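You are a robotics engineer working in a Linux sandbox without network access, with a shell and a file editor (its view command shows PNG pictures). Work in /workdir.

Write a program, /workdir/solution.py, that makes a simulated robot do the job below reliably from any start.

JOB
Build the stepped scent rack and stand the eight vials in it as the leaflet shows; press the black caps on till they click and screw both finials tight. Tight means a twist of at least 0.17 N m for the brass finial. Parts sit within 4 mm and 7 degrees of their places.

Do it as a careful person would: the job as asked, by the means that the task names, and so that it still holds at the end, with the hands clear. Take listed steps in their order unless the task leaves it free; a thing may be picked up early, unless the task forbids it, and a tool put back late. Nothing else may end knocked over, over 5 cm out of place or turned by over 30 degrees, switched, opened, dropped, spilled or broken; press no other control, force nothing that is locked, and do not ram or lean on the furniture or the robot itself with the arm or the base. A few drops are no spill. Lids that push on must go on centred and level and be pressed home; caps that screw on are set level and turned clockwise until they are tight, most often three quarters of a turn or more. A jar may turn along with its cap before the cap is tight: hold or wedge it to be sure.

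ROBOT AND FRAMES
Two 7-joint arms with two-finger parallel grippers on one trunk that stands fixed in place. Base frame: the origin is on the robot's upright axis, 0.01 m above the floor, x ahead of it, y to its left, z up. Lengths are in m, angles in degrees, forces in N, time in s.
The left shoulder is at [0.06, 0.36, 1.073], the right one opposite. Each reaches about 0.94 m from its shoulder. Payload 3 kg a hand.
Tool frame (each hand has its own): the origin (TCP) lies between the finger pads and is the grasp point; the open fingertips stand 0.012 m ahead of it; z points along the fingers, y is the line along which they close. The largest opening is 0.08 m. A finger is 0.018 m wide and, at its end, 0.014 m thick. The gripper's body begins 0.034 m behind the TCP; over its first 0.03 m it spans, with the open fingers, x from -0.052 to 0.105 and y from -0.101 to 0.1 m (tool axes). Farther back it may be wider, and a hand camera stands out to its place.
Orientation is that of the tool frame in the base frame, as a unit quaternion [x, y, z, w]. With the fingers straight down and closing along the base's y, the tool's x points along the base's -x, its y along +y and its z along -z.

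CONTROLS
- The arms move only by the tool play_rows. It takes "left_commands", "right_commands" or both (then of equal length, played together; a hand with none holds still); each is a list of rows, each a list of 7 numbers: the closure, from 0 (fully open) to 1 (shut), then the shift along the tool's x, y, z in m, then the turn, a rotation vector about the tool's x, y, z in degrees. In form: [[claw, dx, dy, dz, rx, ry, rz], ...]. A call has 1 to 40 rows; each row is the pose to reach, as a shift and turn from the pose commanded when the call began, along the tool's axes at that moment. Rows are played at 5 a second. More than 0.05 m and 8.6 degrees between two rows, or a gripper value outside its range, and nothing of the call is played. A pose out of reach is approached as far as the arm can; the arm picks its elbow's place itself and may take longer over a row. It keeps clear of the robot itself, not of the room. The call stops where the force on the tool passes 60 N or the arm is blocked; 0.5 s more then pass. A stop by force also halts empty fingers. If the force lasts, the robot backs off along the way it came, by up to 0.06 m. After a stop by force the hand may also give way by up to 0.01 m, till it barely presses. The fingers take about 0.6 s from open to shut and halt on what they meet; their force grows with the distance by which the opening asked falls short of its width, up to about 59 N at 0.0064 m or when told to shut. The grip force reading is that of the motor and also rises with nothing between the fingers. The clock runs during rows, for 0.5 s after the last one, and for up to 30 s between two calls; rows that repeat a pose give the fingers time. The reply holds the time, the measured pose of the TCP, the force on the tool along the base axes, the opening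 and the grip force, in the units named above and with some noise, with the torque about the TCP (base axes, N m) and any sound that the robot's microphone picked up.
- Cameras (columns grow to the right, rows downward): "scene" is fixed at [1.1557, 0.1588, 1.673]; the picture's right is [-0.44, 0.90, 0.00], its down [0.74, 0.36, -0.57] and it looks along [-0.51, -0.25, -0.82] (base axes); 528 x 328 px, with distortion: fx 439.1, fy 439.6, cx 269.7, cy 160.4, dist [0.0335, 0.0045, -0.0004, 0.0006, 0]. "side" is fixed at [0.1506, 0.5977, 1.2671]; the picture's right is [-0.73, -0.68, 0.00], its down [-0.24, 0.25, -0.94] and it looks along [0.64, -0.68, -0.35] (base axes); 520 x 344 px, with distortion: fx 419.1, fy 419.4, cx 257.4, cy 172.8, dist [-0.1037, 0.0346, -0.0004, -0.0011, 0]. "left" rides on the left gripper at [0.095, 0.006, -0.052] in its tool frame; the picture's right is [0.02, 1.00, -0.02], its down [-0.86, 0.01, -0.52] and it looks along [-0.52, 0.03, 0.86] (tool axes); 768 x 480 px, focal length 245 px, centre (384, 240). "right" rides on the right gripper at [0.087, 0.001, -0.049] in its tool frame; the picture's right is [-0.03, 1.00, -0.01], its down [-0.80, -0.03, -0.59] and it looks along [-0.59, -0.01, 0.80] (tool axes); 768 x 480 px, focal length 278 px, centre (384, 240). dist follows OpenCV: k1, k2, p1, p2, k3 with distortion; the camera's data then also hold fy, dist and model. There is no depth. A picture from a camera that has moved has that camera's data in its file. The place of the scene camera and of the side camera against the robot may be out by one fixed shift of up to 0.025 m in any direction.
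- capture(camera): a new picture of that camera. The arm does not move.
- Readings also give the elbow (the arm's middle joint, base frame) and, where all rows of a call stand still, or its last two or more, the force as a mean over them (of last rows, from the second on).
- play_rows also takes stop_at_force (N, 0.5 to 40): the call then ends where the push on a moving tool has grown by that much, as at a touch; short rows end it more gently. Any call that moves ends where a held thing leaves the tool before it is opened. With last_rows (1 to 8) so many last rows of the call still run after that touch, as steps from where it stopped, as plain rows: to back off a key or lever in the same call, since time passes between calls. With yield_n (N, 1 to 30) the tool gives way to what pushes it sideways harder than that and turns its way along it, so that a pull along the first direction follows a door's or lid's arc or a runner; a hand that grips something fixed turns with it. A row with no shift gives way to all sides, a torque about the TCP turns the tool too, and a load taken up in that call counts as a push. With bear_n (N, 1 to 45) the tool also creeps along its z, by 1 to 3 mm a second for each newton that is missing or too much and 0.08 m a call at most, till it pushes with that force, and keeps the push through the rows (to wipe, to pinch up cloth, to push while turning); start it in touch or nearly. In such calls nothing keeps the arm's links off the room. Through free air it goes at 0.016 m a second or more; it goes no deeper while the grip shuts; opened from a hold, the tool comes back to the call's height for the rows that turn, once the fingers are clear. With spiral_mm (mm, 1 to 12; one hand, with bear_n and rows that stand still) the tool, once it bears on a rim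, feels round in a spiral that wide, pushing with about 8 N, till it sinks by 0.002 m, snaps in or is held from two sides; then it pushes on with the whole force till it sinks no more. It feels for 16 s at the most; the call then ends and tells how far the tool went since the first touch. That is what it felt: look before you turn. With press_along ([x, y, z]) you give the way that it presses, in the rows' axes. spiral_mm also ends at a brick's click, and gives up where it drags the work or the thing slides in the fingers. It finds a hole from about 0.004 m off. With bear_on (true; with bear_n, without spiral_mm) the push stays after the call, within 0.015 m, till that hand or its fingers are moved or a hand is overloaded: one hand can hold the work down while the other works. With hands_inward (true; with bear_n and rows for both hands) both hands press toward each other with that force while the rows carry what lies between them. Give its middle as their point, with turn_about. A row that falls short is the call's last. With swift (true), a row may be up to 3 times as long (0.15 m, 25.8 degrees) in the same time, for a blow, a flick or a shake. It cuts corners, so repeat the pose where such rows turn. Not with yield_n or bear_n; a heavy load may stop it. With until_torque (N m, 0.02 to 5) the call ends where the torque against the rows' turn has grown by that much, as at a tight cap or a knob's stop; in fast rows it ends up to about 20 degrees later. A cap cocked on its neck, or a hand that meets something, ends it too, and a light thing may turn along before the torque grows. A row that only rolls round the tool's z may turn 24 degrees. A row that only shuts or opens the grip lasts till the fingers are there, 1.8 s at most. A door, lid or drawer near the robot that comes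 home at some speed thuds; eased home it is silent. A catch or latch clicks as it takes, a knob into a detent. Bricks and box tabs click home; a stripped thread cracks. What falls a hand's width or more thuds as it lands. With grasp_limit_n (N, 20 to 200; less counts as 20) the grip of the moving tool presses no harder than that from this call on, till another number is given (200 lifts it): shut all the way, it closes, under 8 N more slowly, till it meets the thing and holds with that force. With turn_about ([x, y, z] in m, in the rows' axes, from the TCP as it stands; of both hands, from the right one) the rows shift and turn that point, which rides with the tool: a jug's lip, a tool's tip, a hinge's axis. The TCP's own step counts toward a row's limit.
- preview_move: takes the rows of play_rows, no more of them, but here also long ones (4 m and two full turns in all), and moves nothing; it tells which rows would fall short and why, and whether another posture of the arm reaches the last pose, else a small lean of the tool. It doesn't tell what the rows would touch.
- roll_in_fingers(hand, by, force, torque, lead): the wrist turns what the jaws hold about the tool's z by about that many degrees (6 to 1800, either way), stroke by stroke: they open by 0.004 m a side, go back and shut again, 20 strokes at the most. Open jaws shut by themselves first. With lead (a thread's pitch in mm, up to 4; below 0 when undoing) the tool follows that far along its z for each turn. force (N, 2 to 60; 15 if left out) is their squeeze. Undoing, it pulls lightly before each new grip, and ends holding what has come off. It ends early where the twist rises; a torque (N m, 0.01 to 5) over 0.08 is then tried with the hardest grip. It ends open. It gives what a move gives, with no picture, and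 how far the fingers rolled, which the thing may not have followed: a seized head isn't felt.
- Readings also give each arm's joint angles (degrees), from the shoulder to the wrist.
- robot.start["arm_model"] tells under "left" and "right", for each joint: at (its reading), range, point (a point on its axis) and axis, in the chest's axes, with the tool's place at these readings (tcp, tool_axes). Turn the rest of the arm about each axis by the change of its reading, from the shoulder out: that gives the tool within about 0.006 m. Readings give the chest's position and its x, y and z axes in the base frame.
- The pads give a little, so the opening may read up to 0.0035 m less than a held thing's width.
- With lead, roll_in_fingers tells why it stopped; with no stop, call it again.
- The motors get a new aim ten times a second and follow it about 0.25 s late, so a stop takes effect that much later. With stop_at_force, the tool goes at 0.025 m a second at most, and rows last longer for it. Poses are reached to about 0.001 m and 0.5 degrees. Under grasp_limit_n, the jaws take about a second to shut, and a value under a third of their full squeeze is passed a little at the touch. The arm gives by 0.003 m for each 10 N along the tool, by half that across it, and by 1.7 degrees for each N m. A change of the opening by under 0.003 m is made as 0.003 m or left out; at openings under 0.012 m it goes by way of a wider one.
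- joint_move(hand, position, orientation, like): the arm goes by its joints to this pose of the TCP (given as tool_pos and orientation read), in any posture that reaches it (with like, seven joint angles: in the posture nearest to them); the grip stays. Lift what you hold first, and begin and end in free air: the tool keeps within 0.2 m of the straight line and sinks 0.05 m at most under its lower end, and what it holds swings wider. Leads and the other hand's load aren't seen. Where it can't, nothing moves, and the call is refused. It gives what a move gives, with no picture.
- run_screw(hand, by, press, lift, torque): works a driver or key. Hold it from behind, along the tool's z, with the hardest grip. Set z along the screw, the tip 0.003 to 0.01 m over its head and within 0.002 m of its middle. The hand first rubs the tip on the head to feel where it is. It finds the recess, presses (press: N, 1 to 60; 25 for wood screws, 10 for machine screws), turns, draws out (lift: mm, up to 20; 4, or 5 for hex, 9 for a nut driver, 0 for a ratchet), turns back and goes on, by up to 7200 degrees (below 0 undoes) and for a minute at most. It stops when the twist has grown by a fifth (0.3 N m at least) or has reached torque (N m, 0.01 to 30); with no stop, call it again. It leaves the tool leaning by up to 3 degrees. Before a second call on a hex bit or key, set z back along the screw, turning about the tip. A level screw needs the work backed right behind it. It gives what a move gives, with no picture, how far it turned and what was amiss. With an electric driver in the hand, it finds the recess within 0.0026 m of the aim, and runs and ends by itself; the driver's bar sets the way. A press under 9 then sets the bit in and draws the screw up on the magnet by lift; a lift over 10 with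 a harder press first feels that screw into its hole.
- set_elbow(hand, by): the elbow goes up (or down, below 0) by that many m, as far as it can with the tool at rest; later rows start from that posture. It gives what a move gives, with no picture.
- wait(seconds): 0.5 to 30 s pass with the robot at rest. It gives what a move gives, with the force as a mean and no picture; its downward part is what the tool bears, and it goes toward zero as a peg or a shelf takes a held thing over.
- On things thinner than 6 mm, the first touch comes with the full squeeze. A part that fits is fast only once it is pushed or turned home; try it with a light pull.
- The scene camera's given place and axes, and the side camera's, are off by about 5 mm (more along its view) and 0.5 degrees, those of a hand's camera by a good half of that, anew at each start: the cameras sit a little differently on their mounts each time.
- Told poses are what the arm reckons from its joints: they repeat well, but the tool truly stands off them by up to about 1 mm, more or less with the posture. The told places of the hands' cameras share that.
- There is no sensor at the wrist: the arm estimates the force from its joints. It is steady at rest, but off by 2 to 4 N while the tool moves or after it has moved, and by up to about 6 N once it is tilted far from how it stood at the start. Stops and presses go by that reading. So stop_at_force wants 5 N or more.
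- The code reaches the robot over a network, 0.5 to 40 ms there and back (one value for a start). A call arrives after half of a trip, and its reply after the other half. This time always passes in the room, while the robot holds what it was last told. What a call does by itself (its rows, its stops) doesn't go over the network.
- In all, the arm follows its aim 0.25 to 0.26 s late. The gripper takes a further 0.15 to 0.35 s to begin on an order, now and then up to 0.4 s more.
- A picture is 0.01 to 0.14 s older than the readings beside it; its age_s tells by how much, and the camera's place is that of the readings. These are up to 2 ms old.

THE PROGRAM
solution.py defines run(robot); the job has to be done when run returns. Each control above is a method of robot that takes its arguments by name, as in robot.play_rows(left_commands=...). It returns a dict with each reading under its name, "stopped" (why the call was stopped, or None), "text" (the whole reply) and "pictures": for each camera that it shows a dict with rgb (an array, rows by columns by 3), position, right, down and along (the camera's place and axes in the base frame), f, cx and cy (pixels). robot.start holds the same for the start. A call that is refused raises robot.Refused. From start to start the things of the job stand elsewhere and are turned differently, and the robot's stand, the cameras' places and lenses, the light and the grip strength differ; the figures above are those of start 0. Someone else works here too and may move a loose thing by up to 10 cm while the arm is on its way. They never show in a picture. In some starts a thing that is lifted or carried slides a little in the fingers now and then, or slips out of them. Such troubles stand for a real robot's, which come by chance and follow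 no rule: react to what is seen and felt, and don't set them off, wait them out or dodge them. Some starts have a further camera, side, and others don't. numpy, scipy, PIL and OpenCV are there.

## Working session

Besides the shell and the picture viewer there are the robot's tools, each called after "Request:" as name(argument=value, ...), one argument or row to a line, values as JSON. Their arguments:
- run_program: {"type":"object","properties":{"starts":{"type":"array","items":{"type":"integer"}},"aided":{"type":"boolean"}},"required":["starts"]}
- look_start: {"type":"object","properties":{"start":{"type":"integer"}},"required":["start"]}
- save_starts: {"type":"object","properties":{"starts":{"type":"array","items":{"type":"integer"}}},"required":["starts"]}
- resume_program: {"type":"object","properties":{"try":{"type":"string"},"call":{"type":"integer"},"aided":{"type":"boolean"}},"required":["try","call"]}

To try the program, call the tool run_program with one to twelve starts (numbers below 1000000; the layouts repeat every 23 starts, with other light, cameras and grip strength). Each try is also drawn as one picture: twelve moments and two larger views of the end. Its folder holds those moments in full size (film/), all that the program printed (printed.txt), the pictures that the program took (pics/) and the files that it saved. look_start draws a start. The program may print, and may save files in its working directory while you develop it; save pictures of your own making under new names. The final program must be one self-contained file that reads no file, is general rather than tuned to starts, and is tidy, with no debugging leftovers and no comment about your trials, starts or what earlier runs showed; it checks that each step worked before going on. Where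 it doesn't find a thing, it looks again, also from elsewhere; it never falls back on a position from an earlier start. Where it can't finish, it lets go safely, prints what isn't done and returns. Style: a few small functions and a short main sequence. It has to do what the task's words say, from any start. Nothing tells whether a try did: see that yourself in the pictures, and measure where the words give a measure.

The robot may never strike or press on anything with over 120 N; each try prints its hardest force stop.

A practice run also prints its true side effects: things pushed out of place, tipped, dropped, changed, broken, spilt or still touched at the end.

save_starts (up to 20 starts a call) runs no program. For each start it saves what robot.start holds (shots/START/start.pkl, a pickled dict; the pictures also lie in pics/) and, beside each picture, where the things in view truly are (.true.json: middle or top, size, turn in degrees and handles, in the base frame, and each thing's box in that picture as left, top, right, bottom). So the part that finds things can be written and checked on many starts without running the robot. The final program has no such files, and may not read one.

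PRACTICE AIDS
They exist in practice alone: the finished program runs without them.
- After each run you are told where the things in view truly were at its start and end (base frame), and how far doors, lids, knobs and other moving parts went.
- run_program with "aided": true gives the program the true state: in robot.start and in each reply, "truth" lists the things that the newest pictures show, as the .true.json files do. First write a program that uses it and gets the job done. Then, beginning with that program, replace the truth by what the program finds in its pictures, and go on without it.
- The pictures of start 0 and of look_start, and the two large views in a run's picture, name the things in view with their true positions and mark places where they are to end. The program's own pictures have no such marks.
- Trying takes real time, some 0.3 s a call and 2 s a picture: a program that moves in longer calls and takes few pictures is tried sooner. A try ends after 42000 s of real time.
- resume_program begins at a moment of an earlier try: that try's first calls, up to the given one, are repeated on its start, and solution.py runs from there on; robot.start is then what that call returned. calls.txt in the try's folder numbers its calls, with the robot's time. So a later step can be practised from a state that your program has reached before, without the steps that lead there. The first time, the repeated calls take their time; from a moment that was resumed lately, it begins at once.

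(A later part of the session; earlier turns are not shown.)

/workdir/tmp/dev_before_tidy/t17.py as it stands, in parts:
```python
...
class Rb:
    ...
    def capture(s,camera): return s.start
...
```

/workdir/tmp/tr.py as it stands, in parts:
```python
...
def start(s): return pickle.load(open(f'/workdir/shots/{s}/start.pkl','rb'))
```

```bash
cd /workdir; ls runs/037_start122/pics | grep png | tr '\n' ' '; echo; sed -n 95,135p runs/037_start122/calls.txt | tr '\n' ';'; echo; ls runs/037_start123/pics | grep png | tr '\n' ' '; echo; cat dev/blib.py
```

```text
000_left.png 000_right.png 000_scene.png 000_side.png 001_right.png 002_left.png 007_right.png 009_right.png 012_right.png 015_right.png 017_right.png 020_right.png 022_right.png 025_right.png 031_left.png 034_left.png 036_left.png 039_left.png 041_left.png 049_right.png 053_right.png 055_right.png 068_right.png 077_right.png 079_right.png 087_left.png 089_left.png 101_left.png 110_left.png 112_left.png 118_right.png 120_right.png 130_right.png 139_right.png 142_right.png 144_right.png 146_right.png 163_right.png 165_right.png 167_right.png 169_right.png 172_right.png 177_left.png 180_left.png 182_left.png 184_left.png 186_left.png 193_right.png 195_right.png 202_right.png 204_right.png 206_right.png 209_right.png 211_right.png 216_left.png 218_left.png 221_left.png 223_left.png 225_left.png 232_right.png 234_right.png 240_right.png 242_right.png 244_right.png 246_right.png 248_right.png 253_left.png 256_left.png 258_left.png 260_left.png 262_left.png 268_right.png 270_right.png 272_right.png 274_right.png 276_right.png 282_left.png 284_left.png 286_left.png 288_left.png 290_left.png 
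95 183.5 s joint_move;96 186.5 s play_rows;97 186.5 s capture;98 188.1 s play_rows;99 188.1 s capture;100 189.4 s play_rows;101 190.7 s play_rows;102 192.3 s play_rows;103 193.4 s play_rows;104 196.1 s play_rows;105 197.1 s play_rows;106 198.2 s play_rows;107 201.2 s play_rows;108 201.2 s capture;109 202.7 s play_rows;110 205.6 s play_rows;111 206.5 s play_rows;112 207.7 s play_rows;113 208.8 s play_rows;114 210.3 s play_rows;115 211.8 s play_rows;116 211.9 s capture;117 213.4 s play_rows;118 213.5 s capture;119 216.5 s play_rows;120 216.5 s capture;121 218.1 s play_rows;122 218.1 s capture;123 219.4 s play_rows;124 220.9 s play_rows;125 222.3 s play_rows;126 223.4 s play_rows;127 225.9 s play_rows;128 227.1 s play_rows;129 228.2 s play_rows;130 230.5 s play_rows;131 232.1 s play_rows;132 235.4 s play_rows;133 236.2 s joint_move;134 237.3 s play_rows;135 238.8 s play_rows;
000_left.png 000_right.png 000_scene.png 000_side.png 001_right.png 002_left.png 007_right.png 009_right.png 011_right.png 014_right.png 016_right.png 019_right.png 021_right.png 024_right.png 031_left.png 033_left.png 036_left.png 038_left.png 041_left.png 049_right.png 053_right.png 055_right.png 068_right.png 077_right.png 079_right.png 083_right.png 085_right.png 097_right.png 106_right.png 108_right.png 110_right.png 113_right.png 123_right.png 132_right.png 134_right.png 136_right.png 138_right.png 149_right.png 157_right.png 160_right.png 162_right.png 164_right.png 174_right.png 187_right.png 189_right.png 206_right.png 208_right.png 210_right.png 212_right.png 215_right.png 220_left.png 222_left.png 225_left.png 227_left.png 229_left.png 236_right.png 238_right.png 240_right.png 242_right.png 252_right.png 265_right.png 267_right.png 277_right.png 289_right.png 291_right.png 301_right.png 314_right.png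 316_right.png 325_right.png 334_right.png 336_right.png 338_right.png 340_right.png 350_right.png 358_right.png 360_right.png 493_right.png 495_right.png 497_right.png 499_right.png 508_right.png 516_right.png 518_right.png 524_right.png 526_right.png 528_right.png 530_right.png 532_right.png 537_left.png 539_left.png 541_left.png 543_left.png 546_left.png 552_right.png 554_right.png 557_right.png 559_right.png 561_right.png 566_left.png 568_left.png 570_left.png 572_left.png 574_left.png 581_right.png 583_right.png 585_right.png 587_right.png 589_right.png 594_left.png 596_left.png 598_left.png 600_left.png 602_left.png 608_right.png 610_right.png 612_right.png 614_right.png 616_right.png 621_left.png 623_left.png 625_left.png 627_left.png 629_left.png 
"cached first overviews of recorded runs"
exec(open('/workdir/dev/t17.py').read().split('for s in map')[0])
def note(*a): pass
def raw_pics(run):
    s=int(run.split('start')[1]); st=pickle.load(open(f'/workdir/shots/{s}/start.pkl','rb')); out=[]; eyes={}
    for f in sorted(glob.glob(f'/workdir/runs/{run}/pics/*.png'),key=lambda f:int(f.split('/')[-1].split('_')[0])):
        n,h=f.split('/')[-1][:-4].split('_')
        if int(n)==0: continue
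        d=json.load(open(f[:-3]+'json'))
        if int(n)<3: eyes[h]=Eye(inverse(rigid(Rotation.from_quat(st[h+'_orientation']).as_matrix(),st[h+'_tool_pos']))@told_pose(d)); continue
        d['rgb']=cv2.imread(f)[...,::-1]; p=Picture(d,eyes[h],0.08); p.d=dict(arm=h,call=int(n)); out.append(p)
    return out
def tune(P,mat):
    felt=apply(mat,plane(np.linspace(-0.13,-0.08,8),np.linspace(-0.16,0.32,40)))
    for own in (P[:5],P[5:]):
        for p in own: p.eye=own[0].eye
        calibrate(own[0].eye,own); own[0].eye.grey=np.log(12+np.median(np.concatenate([p.sample(p.project(felt))[p.frames(felt)] for p in own]),0))
def make(run):
    if os.path.exists(f'/workdir/runs/{run}/p001.pkl'): A=[rp(run,n) for n in range(1,18)]
    else: A=raw_pics(run)[:17]
    k=3 if A[3].d['arm']=='right' else 6; P=A[k:k+10]
    if hasattr(P[0],'parts'): base=P[0].parts[0]
    else:
        base=Part('base','walnut',np.eye(4),.96)
        for j in range(0,k,3): A[j].eye.grey=np.log(12+np.percentile([p.rgb[::8,::8] for p in A[j:j+3]],97,(0,1,2)))-0.82
        print(run,k,search(base,A[:k],[plane(np.arange(0.4,1.1,0.008),np.arange(-0.7,0.7,0.008),z) for z in np.arange(0.75,0.92,0.02)]))
    tune(P,base.pose); settle(base,P,())
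    pickle.dump(dict(run=run,k=k,base=(base.pose,base.shape.scale),P=[(p.rgb,p.focal,p.centre,p.told,p.eye.mount,p.eye.error,p.eye.grey) for p in P]),open('/workdir/tmp/bench/%s.pkl'%run.split('start')[1],'wb'))
def load(s):
    d=pickle.load(open(f'/workdir/tmp/bench/{s}.pkl','rb')); P=[]
    for rgb,f,c,T,m,err,g in d['P']:
        e=Eye(m); e.error,e.grey=err,g; P.append(Picture(dict(rgb=rgb,f=f,cx=c[0]+.5,cy=c[1]+.5,right=T[:3,0],down=T[:3,1],along=T[:3,2],position=T[:3,3]),e,0.08))
    base=Part('base','walnut',*d['base']); rb=Rb(1)
    return P,Bench([Arm(rb,'right'),Arm(rb,'left')],base,[Part(k,c,NOWHERE,base.shape.scale) for k,c in KIT])
def cached(): return sorted(int(f.split('/')[-1][:-4]) for f in glob.glob('/workdir/tmp/bench/[0-9]*.pkl'))
```

View /workdir/runs/037_start123/film.png

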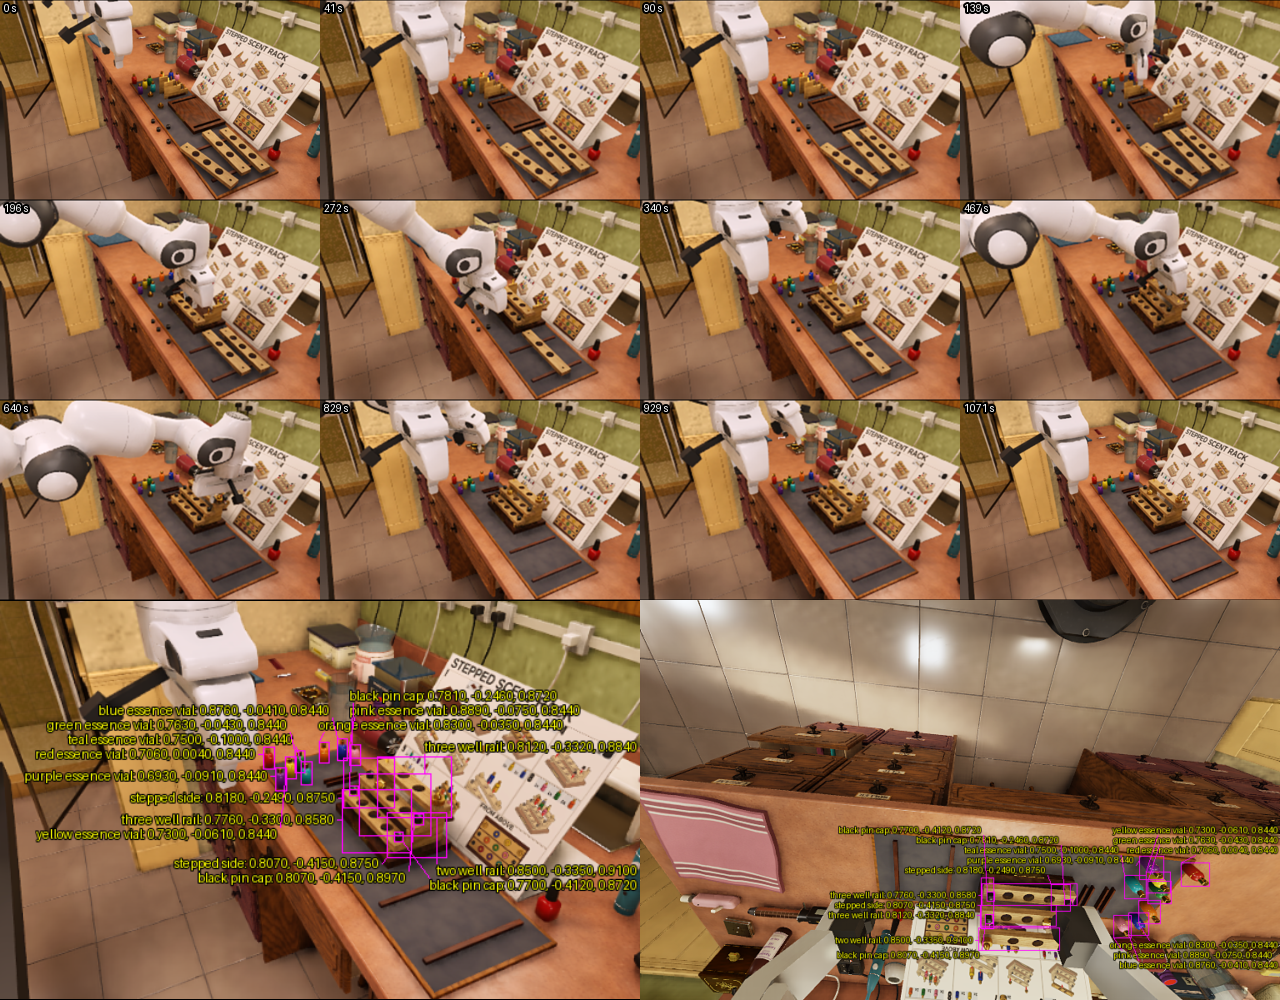

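```bash
cd /workdir
python - <<'EOF'
import cv2,numpy as np
def m(run,names,out):
    im=[cv2.imread(f'runs/{run}/pics/{n}.png') for n in names]
    cv2.imwrite(out,np.vstack([np.hstack(im[i:i+2]) for i in range(0,len(im),2)]))
m('037_start122',['144_right','163_right','165_right','167_right','169_right','193_right'],'tmp/m122.png')
m('037_start123',['497_right','499_right','508_right','516_right','518_right','528_right'],'tmp/m123.png')
EOF
sed -n 440,485p runs/037_start123/calls.txt | tr '\n' ';'
```

```text
440 744.6 s play_rows;441 746.2 s play_rows;442 747.3 s play_rows;443 748.4 s play_rows;444 749.9 s play_rows;445 751.2 s play_rows;446 751.2 s capture;447 752.8 s play_rows;448 752.8 s capture;449 760.2 s play_rows;450 760.2 s capture;451 761.8 s play_rows;452 761.8 s capture;453 763.0 s play_rows;454 764.3 s play_rows;455 765.9 s play_rows;456 767.0 s play_rows;457 769.5 s play_rows;458 770.4 s play_rows;459 771.5 s play_rows;460 775.1 s play_rows;461 775.1 s capture;462 776.6 s play_rows;463 778.0 s play_rows;464 778.9 s play_rows;465 780.0 s play_rows;466 781.1 s play_rows;467 782.6 s play_rows;468 784.1 s play_rows;469 784.2 s capture;470 785.7 s play_rows;471 785.7 s capture;472 787.4 s play_rows;473 790.8 s play_rows;474 791.5 s joint_move;475 794.2 s play_rows;476 794.2 s capture;477 797.2 s play_rows;478 797.2 s capture;479 800.4 s play_rows;480 800.4 s capture;481 802.5 s play_rows;482 802.5 s capture;483 805.7 s play_rows;484 805.7 s capture;485 808.3 s play_rows;
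```

View /workdir/tmp/m122.png

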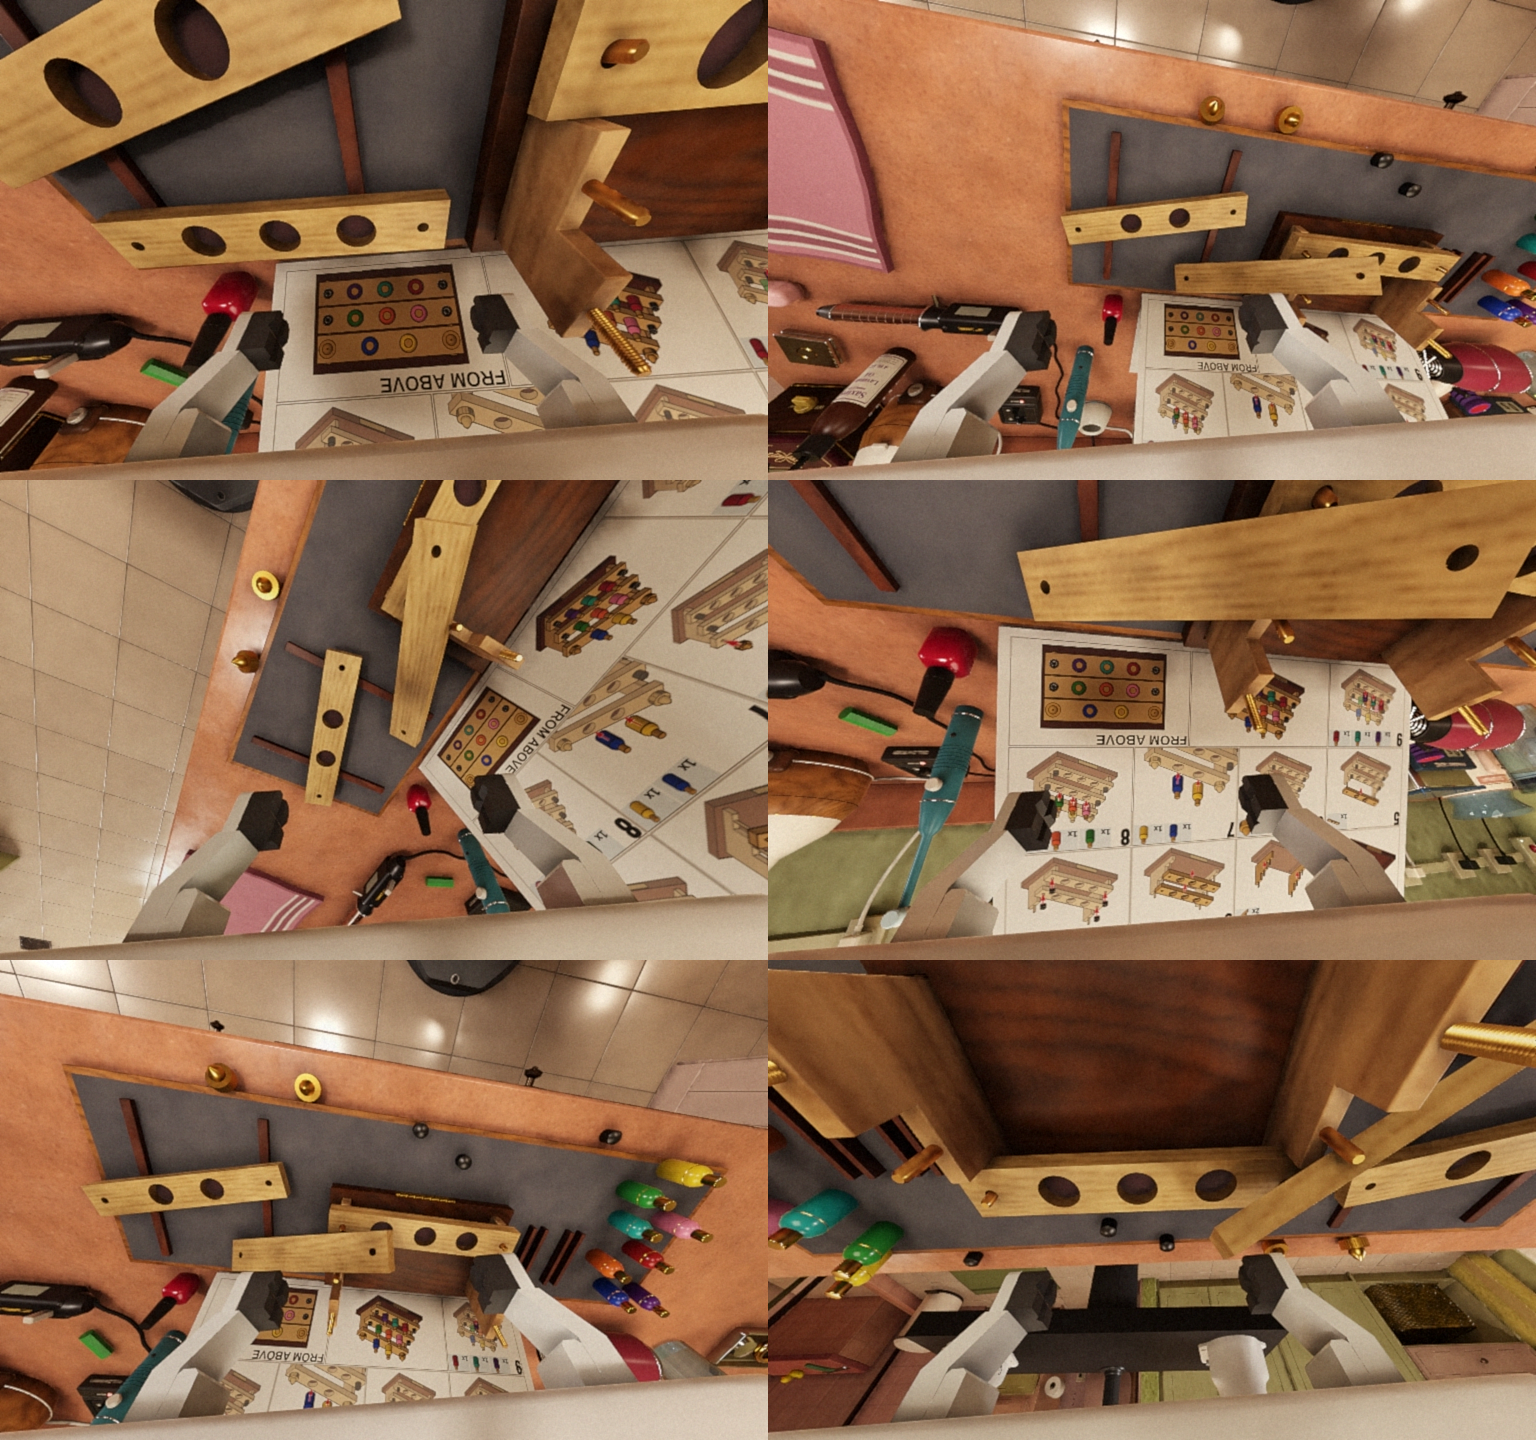

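View /workdir/tmp/m123.png

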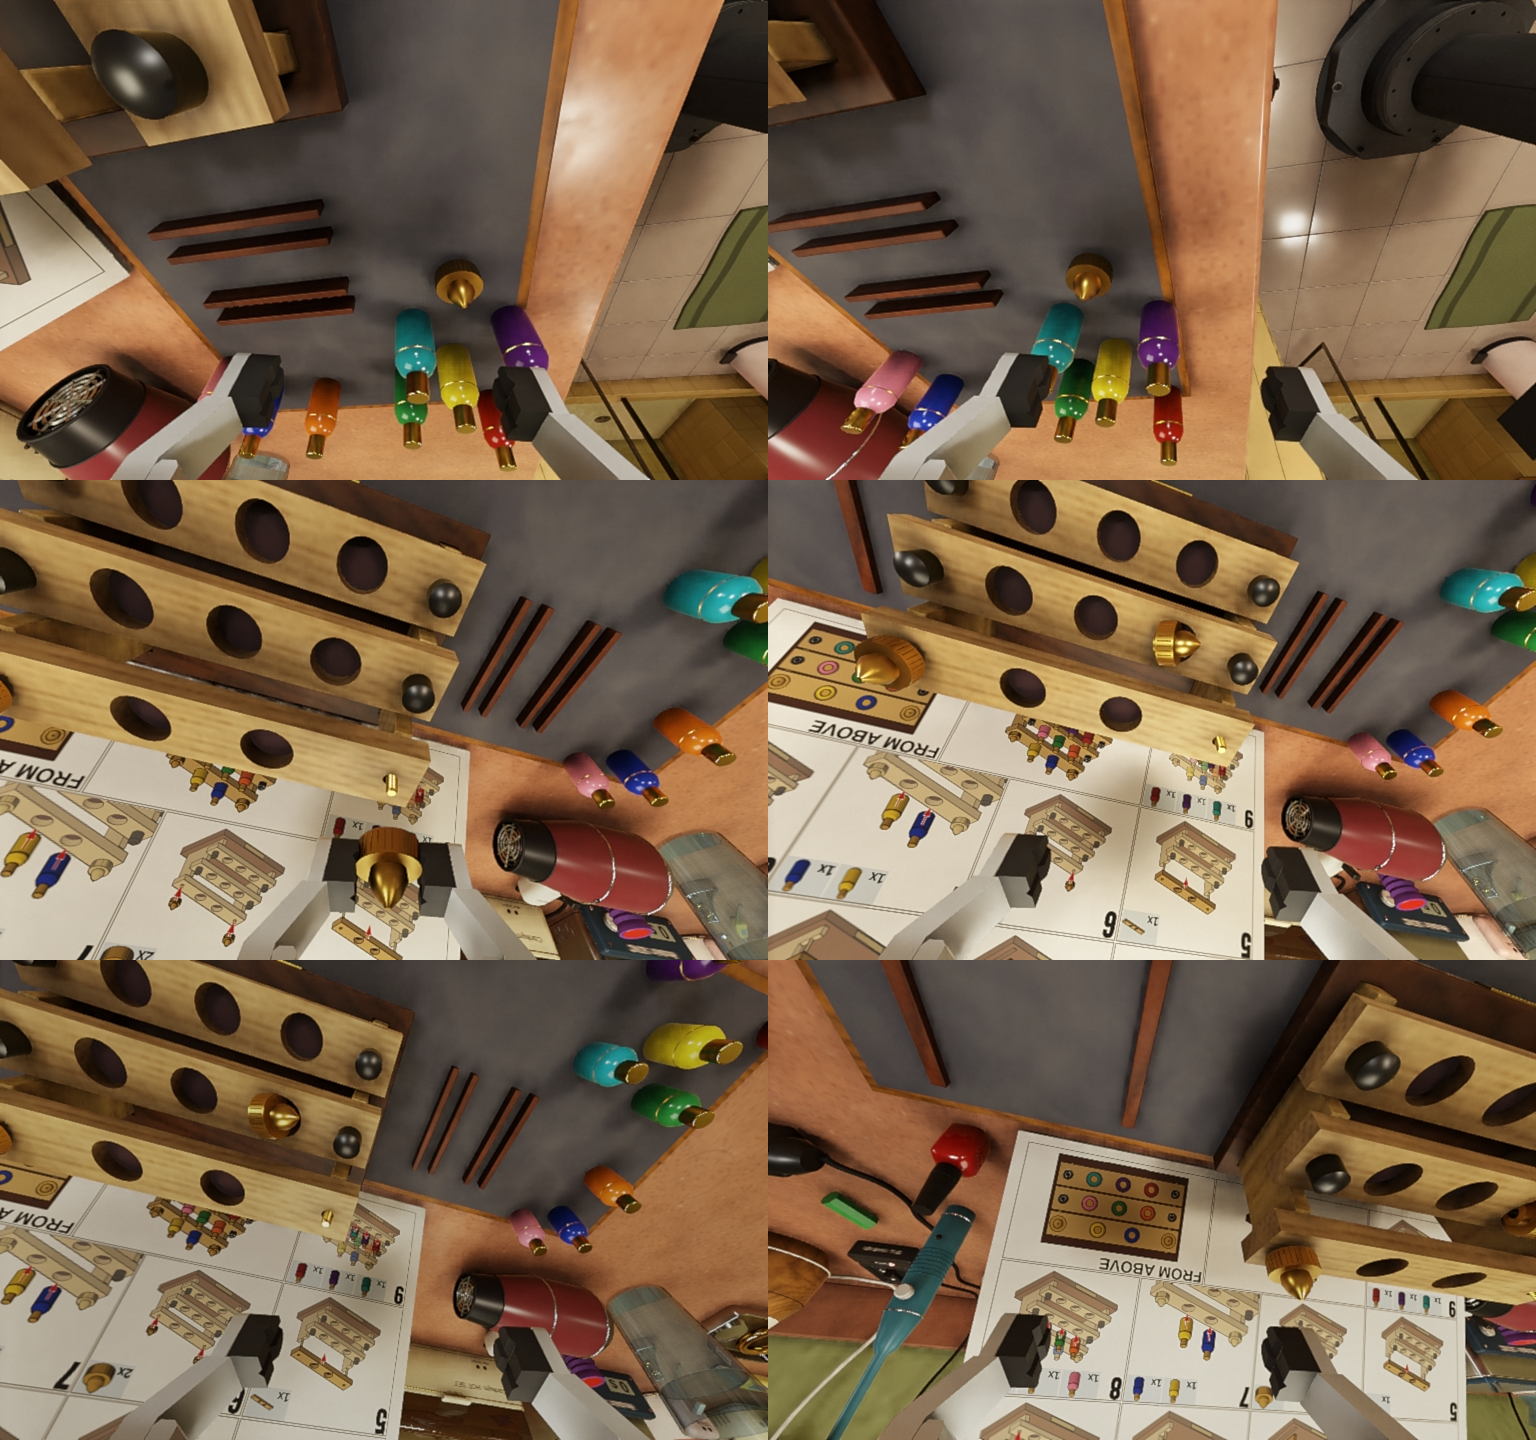

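```bash
cd /workdir; cat > solution.py <<'EOF'
def run(robot):
    print(robot.start["text"])
    robot.capture(camera="right")
    robot.capture(camera="scene")
EOF
```

```text
(no output)
```

Request:
resume_program(
  try="037_start123",
  call=463,
)

```text
start 123: the program ran to its end; ended at 778 s after 2 calls; force stops 0; side effects: organ finial0 is still touched; picture: runs/038_start123/film.png
truly, at the start (base frame, m): stepped side middle [0.818, -0.184, 0.869], turned 87.0 degrees; stepped side middle [0.821, -0.136, 0.869], turned 87.0 degrees; three well rail middle [0.83, -0.565, 0.833], turned 87.0 degrees; red essence vial middle [0.706, 0.004, 0.844], turned -69.0 degrees; purple essence vial middle [0.693, -0.091, 0.844], turned 59.0 degrees; teal essence vial middle [0.75, -0.1, 0.844], turned -135.0 degrees; three well rail middle [0.692, -0.565, 0.833], turned 102.0 degrees; orange essence vial middle [0.83, -0.035, 0.844], turned -166.0 degrees; green essence vial middle [0.763, -0.043, 0.844], turned -80.0 degrees; pink essence vial middle [0.888, -0.075, 0.844], turned 15.0 degrees; two well rail middle [0.773, -0.547, 0.833], turned 88.0 degrees; blue essence vial middle [0.876, -0.041, 0.844], turned -120.0 degrees; yellow essence vial middle [0.73, -0.061, 0.844], turned 108.0 degrees; black pin cap middle [0.649, -0.342, 0.819], turned -50.0 degrees; black pin cap middle [0.682, -0.354, 0.827], turned 104.0 degrees; black pin cap middle [0.649, -0.414, 0.819], turned 2.0 degrees
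truly, at the end (base frame, m): stepped side middle [0.818, -0.249, 0.875], turned -94.0 degrees; stepped side middle [0.807, -0.415, 0.875], turned -94.0 degrees; three well rail middle [0.812, -0.332, 0.884], turned 87.0 degrees; red essence vial middle [0.706, 0.004, 0.844], turned -69.0 degrees; purple essence vial middle [0.693, -0.091, 0.844], turned 59.0 degrees; teal essence vial middle [0.75, -0.1, 0.844], turned -135.0 degrees; three well rail middle [0.776, -0.33, 0.858], turned 87.0 degrees; orange essence vial middle [0.83, -0.035, 0.844], turned -166.0 degrees; green essence vial middle [0.763, -0.043, 0.844], turned -80.0 degrees; pink essence vial middle [0.889, -0.075, 0.844], turned 15.0 degrees; two well rail middle [0.85, -0.335, 0.91], turned 86.0 degrees; blue essence vial middle [0.876, -0.041, 0.844], turned -120.0 degrees; yellow essence vial middle [0.73, -0.061, 0.844], turned 108.0 degrees; black pin cap middle [0.807, -0.415, 0.897], turned -39.0 degrees; black pin cap middle [0.781, -0.246, 0.872], turned 79.0 degrees; black pin cap middle [0.77, -0.412, 0.872], turned 14.0 degrees
time: 778.0
left_tool_pos: [0.4501, 0.4802, 1.1432]
left_orientation: [0.001, 1.0, 0.0, 0.001]
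left_wrist_force: [-1.7, 1.6, -1.4]
left_moment: [-0.29, 0.0, 0.01]
left_opening: 0.0801
left_finger_force: 0.0
left_joint angles: [15.4, -31.0, -27.4, 135.0, -14.3, 73.5, -4.5]
left_elbow: [-0.026, 0.4231, 1.382]
right_tool_pos: [0.8525, -0.2512, 0.9406]
right_orientation: [-0.101, 0.994, 0.006, 0.049]
right_wrist_force: [-0.9, -0.2, 0.7]
right_moment: [0.01, -0.19, -0.06]
right_opening: 0.0216
right_finger_force: 60.2
right_joint angles: [5.9, 53.6, 3.3, 56.8, -2.4, 63.9, -2.9]
right_elbow: [0.361, -0.3241, 1.194]
right joints allow a turn about the tool's z of: [130.0, -220.0]
chest position: [-0.0, 0.0, 1.073]
chest axes: [[1.0, 0.0, 0.0], [0.0, 1.0, 0.0], [0.0, 0.0, 1.0]]
stopped in row 4 (right hand): the force on the tool changed by as much as was asked; the commanded pose now lies on the row's line, as far along as the tool got
```

Request:
save_starts(
  starts=[112,113,114,115,116,117,118,119,120,121,122,123],
)

```text
shots/112: start.pkl, pics/000_scene.true.json, pics/000_right.true.json, pics/000_left.true.json, pics/000_side.true.json
shots/113: start.pkl, pics/000_scene.true.json, pics/000_right.true.json, pics/000_left.true.json, pics/000_side.true.json
shots/114: start.pkl, pics/000_scene.true.json, pics/000_right.true.json, pics/000_left.true.json, pics/000_side.true.json
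shots/115: start.pkl, pics/000_scene.true.json, pics/000_right.true.json, pics/000_left.true.json, pics/000_side.true.json
shots/116: start.pkl, pics/000_scene.true.json, pics/000_right.true.json, pics/000_left.true.json, pics/000_side.true.json
shots/117: start.pkl, pics/000_scene.true.json, pics/000_right.true.json, pics/000_left.true.json, pics/000_side.true.json
shots/118: start.pkl, pics/000_scene.true.json, pics/000_right.true.json, pics/000_left.true.json, pics/000_side.true.json
shots/119: start.pkl, pics/000_scene.true.json, pics/000_right.true.json, pics/000_left.true.json, pics/000_side.true.json
shots/120: start.pkl, pics/000_scene.true.json, pics/000_right.true.json, pics/000_left.true.json, pics/000_side.true.json
shots/121: start.pkl, pics/000_scene.true.json, pics/000_right.true.json, pics/000_left.true.json, pics/000_side.true.json
shots/122: start.pkl, pics/000_scene.true.json, pics/000_right.true.json, pics/000_left.true.json, pics/000_side.true.json
shots/123: start.pkl, pics/000_scene.true.json, pics/000_right.true.json, pics/000_left.true.json, pics/000_side.true.json
```

```bash
cd /workdir; cp tmp/final_v2.py solution.py; ls runs/038_start123/pics; python - <<'EOF'
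import cv2,numpy as np,glob
fs=sorted(glob.glob('runs/038_start123/pics/*right.png')); print(fs)
a=cv2.imread(fs[-1])[260:460,290:490]; b=cv2.imread('runs/037_start123/pics/508_right.png')[260:460,290:490]; c=cv2.imread('runs/037_start123/pics/350_right.png')[260:460,290:490]
cv2.imwrite('tmp/m.png',cv2.resize(np.hstack([c,b,a]),None,fx=2.6,fy=2.6,interpolation=cv2.INTER_CUBIC))
EOF
```

```text
512_right.json
512_right.png
513_scene.json
513_scene.png
['runs/038_start123/pics/512_right.png']
```

View /workdir/tmp/m.png

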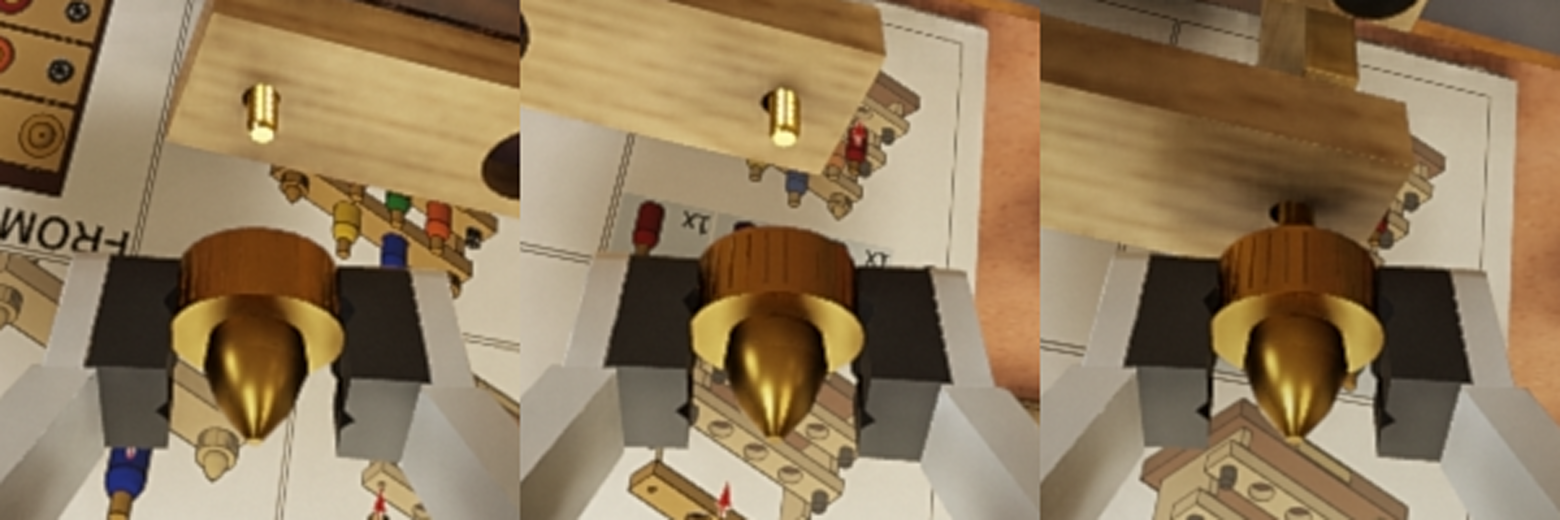

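```bash
cd /workdir; grep -n capture runs/037_start123/calls.txt | sed -n 64,76p | tr '\n' ';'; cat > solution.py <<'EOF'
import numpy as np
from scipy.spatial.transform import Rotation
def run(robot):
    R=Rotation.from_quat(robot.start['right_orientation']).as_matrix()
    def go(ds,**k):
        r=robot.play_rows(right_commands=[[1,*(R.T@np.array(d)*1e-3),0,0,0] for d in ds],**k)
        return np.round(np.array(r['right_tool_pos'])*1e3,1),r['right_wrist_force'],bool(r['stopped'])
    print('rest',go([(0,0,0)]*3))
    print('down1',go([(0,0,-1)]*3))
    print('down2',go([(0,0,-1)]*3))
    print('up',go([(0,0,6)]*3))
    p0=None
    for hop in [(0,0),(1.1,0),(-1.1,0),(0,1.1),(0,-1.1),(2.2,0),(-2.2,0)]:
        p=go([(0,0,0)]*2)[0]
        if p0 is None: p0=p
        go([p0-p+(*hop,0)]*3)
        print(hop,go([(0,0,-3),(0,0,-6),(0,0,-9)],stop_at_force=6))
        go([(0,0,4)]*3)
EOF
```

```text
279:279 448.9 s capture;288:288 462.6 s capture;296:296 473.6 s capture;298:298 475.1 s capture;300:300 482.1 s capture;302:302 483.7 s capture;311:311 496.4 s capture;319:319 506.2 s capture;321:321 507.7 s capture;446:446 751.2 s capture;448:448 752.8 s capture;450:450 760.2 s capture;452:452 761.8 s capture;
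```

Request:
resume_program(
  try="037_start123",
  call=463,
)

```text
start 123: the program ran to its end; ended at 814 s after 32 calls; force stops 0; side effects: organ finial0 is still touched; picture: runs/040_start123/film.png
truly, at the start (base frame, m): stepped side middle [0.818, -0.184, 0.869], turned 87.0 degrees; stepped side middle [0.821, -0.136, 0.869], turned 87.0 degrees; three well rail middle [0.83, -0.565, 0.833], turned 87.0 degrees; red essence vial middle [0.706, 0.004, 0.844], turned -69.0 degrees; purple essence vial middle [0.693, -0.091, 0.844], turned 59.0 degrees; teal essence vial middle [0.75, -0.1, 0.844], turned -135.0 degrees; three well rail middle [0.692, -0.565, 0.833], turned 102.0 degrees; orange essence vial middle [0.83, -0.035, 0.844], turned -166.0 degrees; green essence vial middle [0.763, -0.043, 0.844], turned -80.0 degrees; pink essence vial middle [0.888, -0.075, 0.844], turned 15.0 degrees; two well rail middle [0.773, -0.547, 0.833], turned 88.0 degrees; blue essence vial middle [0.876, -0.041, 0.844], turned -120.0 degrees; yellow essence vial middle [0.73, -0.061, 0.844], turned 108.0 degrees; black pin cap middle [0.649, -0.342, 0.819], turned -50.0 degrees; black pin cap middle [0.682, -0.354, 0.827], turned 104.0 degrees; black pin cap middle [0.649, -0.414, 0.819], turned 2.0 degrees
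truly, at the end (base frame, m): stepped side middle [0.818, -0.249, 0.875], turned -93.0 degrees; stepped side middle [0.809, -0.414, 0.875], turned -93.0 degrees; three well rail middle [0.814, -0.331, 0.884], turned 87.0 degrees; red essence vial middle [0.706, 0.004, 0.844], turned -69.0 degrees; purple essence vial middle [0.693, -0.091, 0.844], turned 59.0 degrees; teal essence vial middle [0.75, -0.1, 0.844], turned -135.0 degrees; three well rail middle [0.777, -0.329, 0.858], turned 87.0 degrees; orange essence vial middle [0.83, -0.034, 0.844], turned -166.0 degrees; green essence vial middle [0.763, -0.043, 0.844], turned -80.0 degrees; pink essence vial middle [0.889, -0.075, 0.844], turned 15.0 degrees; two well rail middle [0.851, -0.334, 0.91], turned 87.0 degrees; blue essence vial middle [0.876, -0.041, 0.844], turned -120.0 degrees; yellow essence vial middle [0.73, -0.061, 0.844], turned 108.0 degrees; black pin cap middle [0.809, -0.414, 0.897], turned -39.0 degrees; black pin cap middle [0.781, -0.246, 0.872], turned 79.0 degrees; black pin cap middle [0.772, -0.412, 0.872], turned 14.0 degrees
rest (array([ 852.6, -251.1,  940.6]), [-0.8, -0.2, 0.6], False)
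down1 (array([ 852.6, -251.1,  940.6]), [-0.5, -0.1, 2.8], False)
down2 (array([ 852.6, -251. ,  940.6]), [-1.0, -0.1, 4.1], False)
up (array([ 852.6, -251.1,  944.3]), [0.1, -0.9, -0.8], False)
(0, 0) (array([ 852.7, -251. ,  940.6]), [0.0, -0.3, -0.2], True)
(1.1, 0) (array([ 853.4, -251.3,  937.8]), [1.1, -0.5, 1.0], True)
(-1.1, 0) (array([ 851.8, -250.5,  940.7]), [-1.2, -0.3, 0.2], True)
(0, 1.1) (array([ 853.5, -250.5,  937.6]), [0.2, -0.3, 3.6], False)
(0, -1.1) (array([ 852.9, -252.3,  940.8]), [-0.7, -1.4, 1.2], True)
(2.2, 0) (array([ 854.7, -250.7,  937.8]), [-1.5, 0.2, -0.2], True)
(-2.2, 0) (array([ 851.2, -251.5,  940.6]), [-1.3, -0.9, 0.2], True)
```

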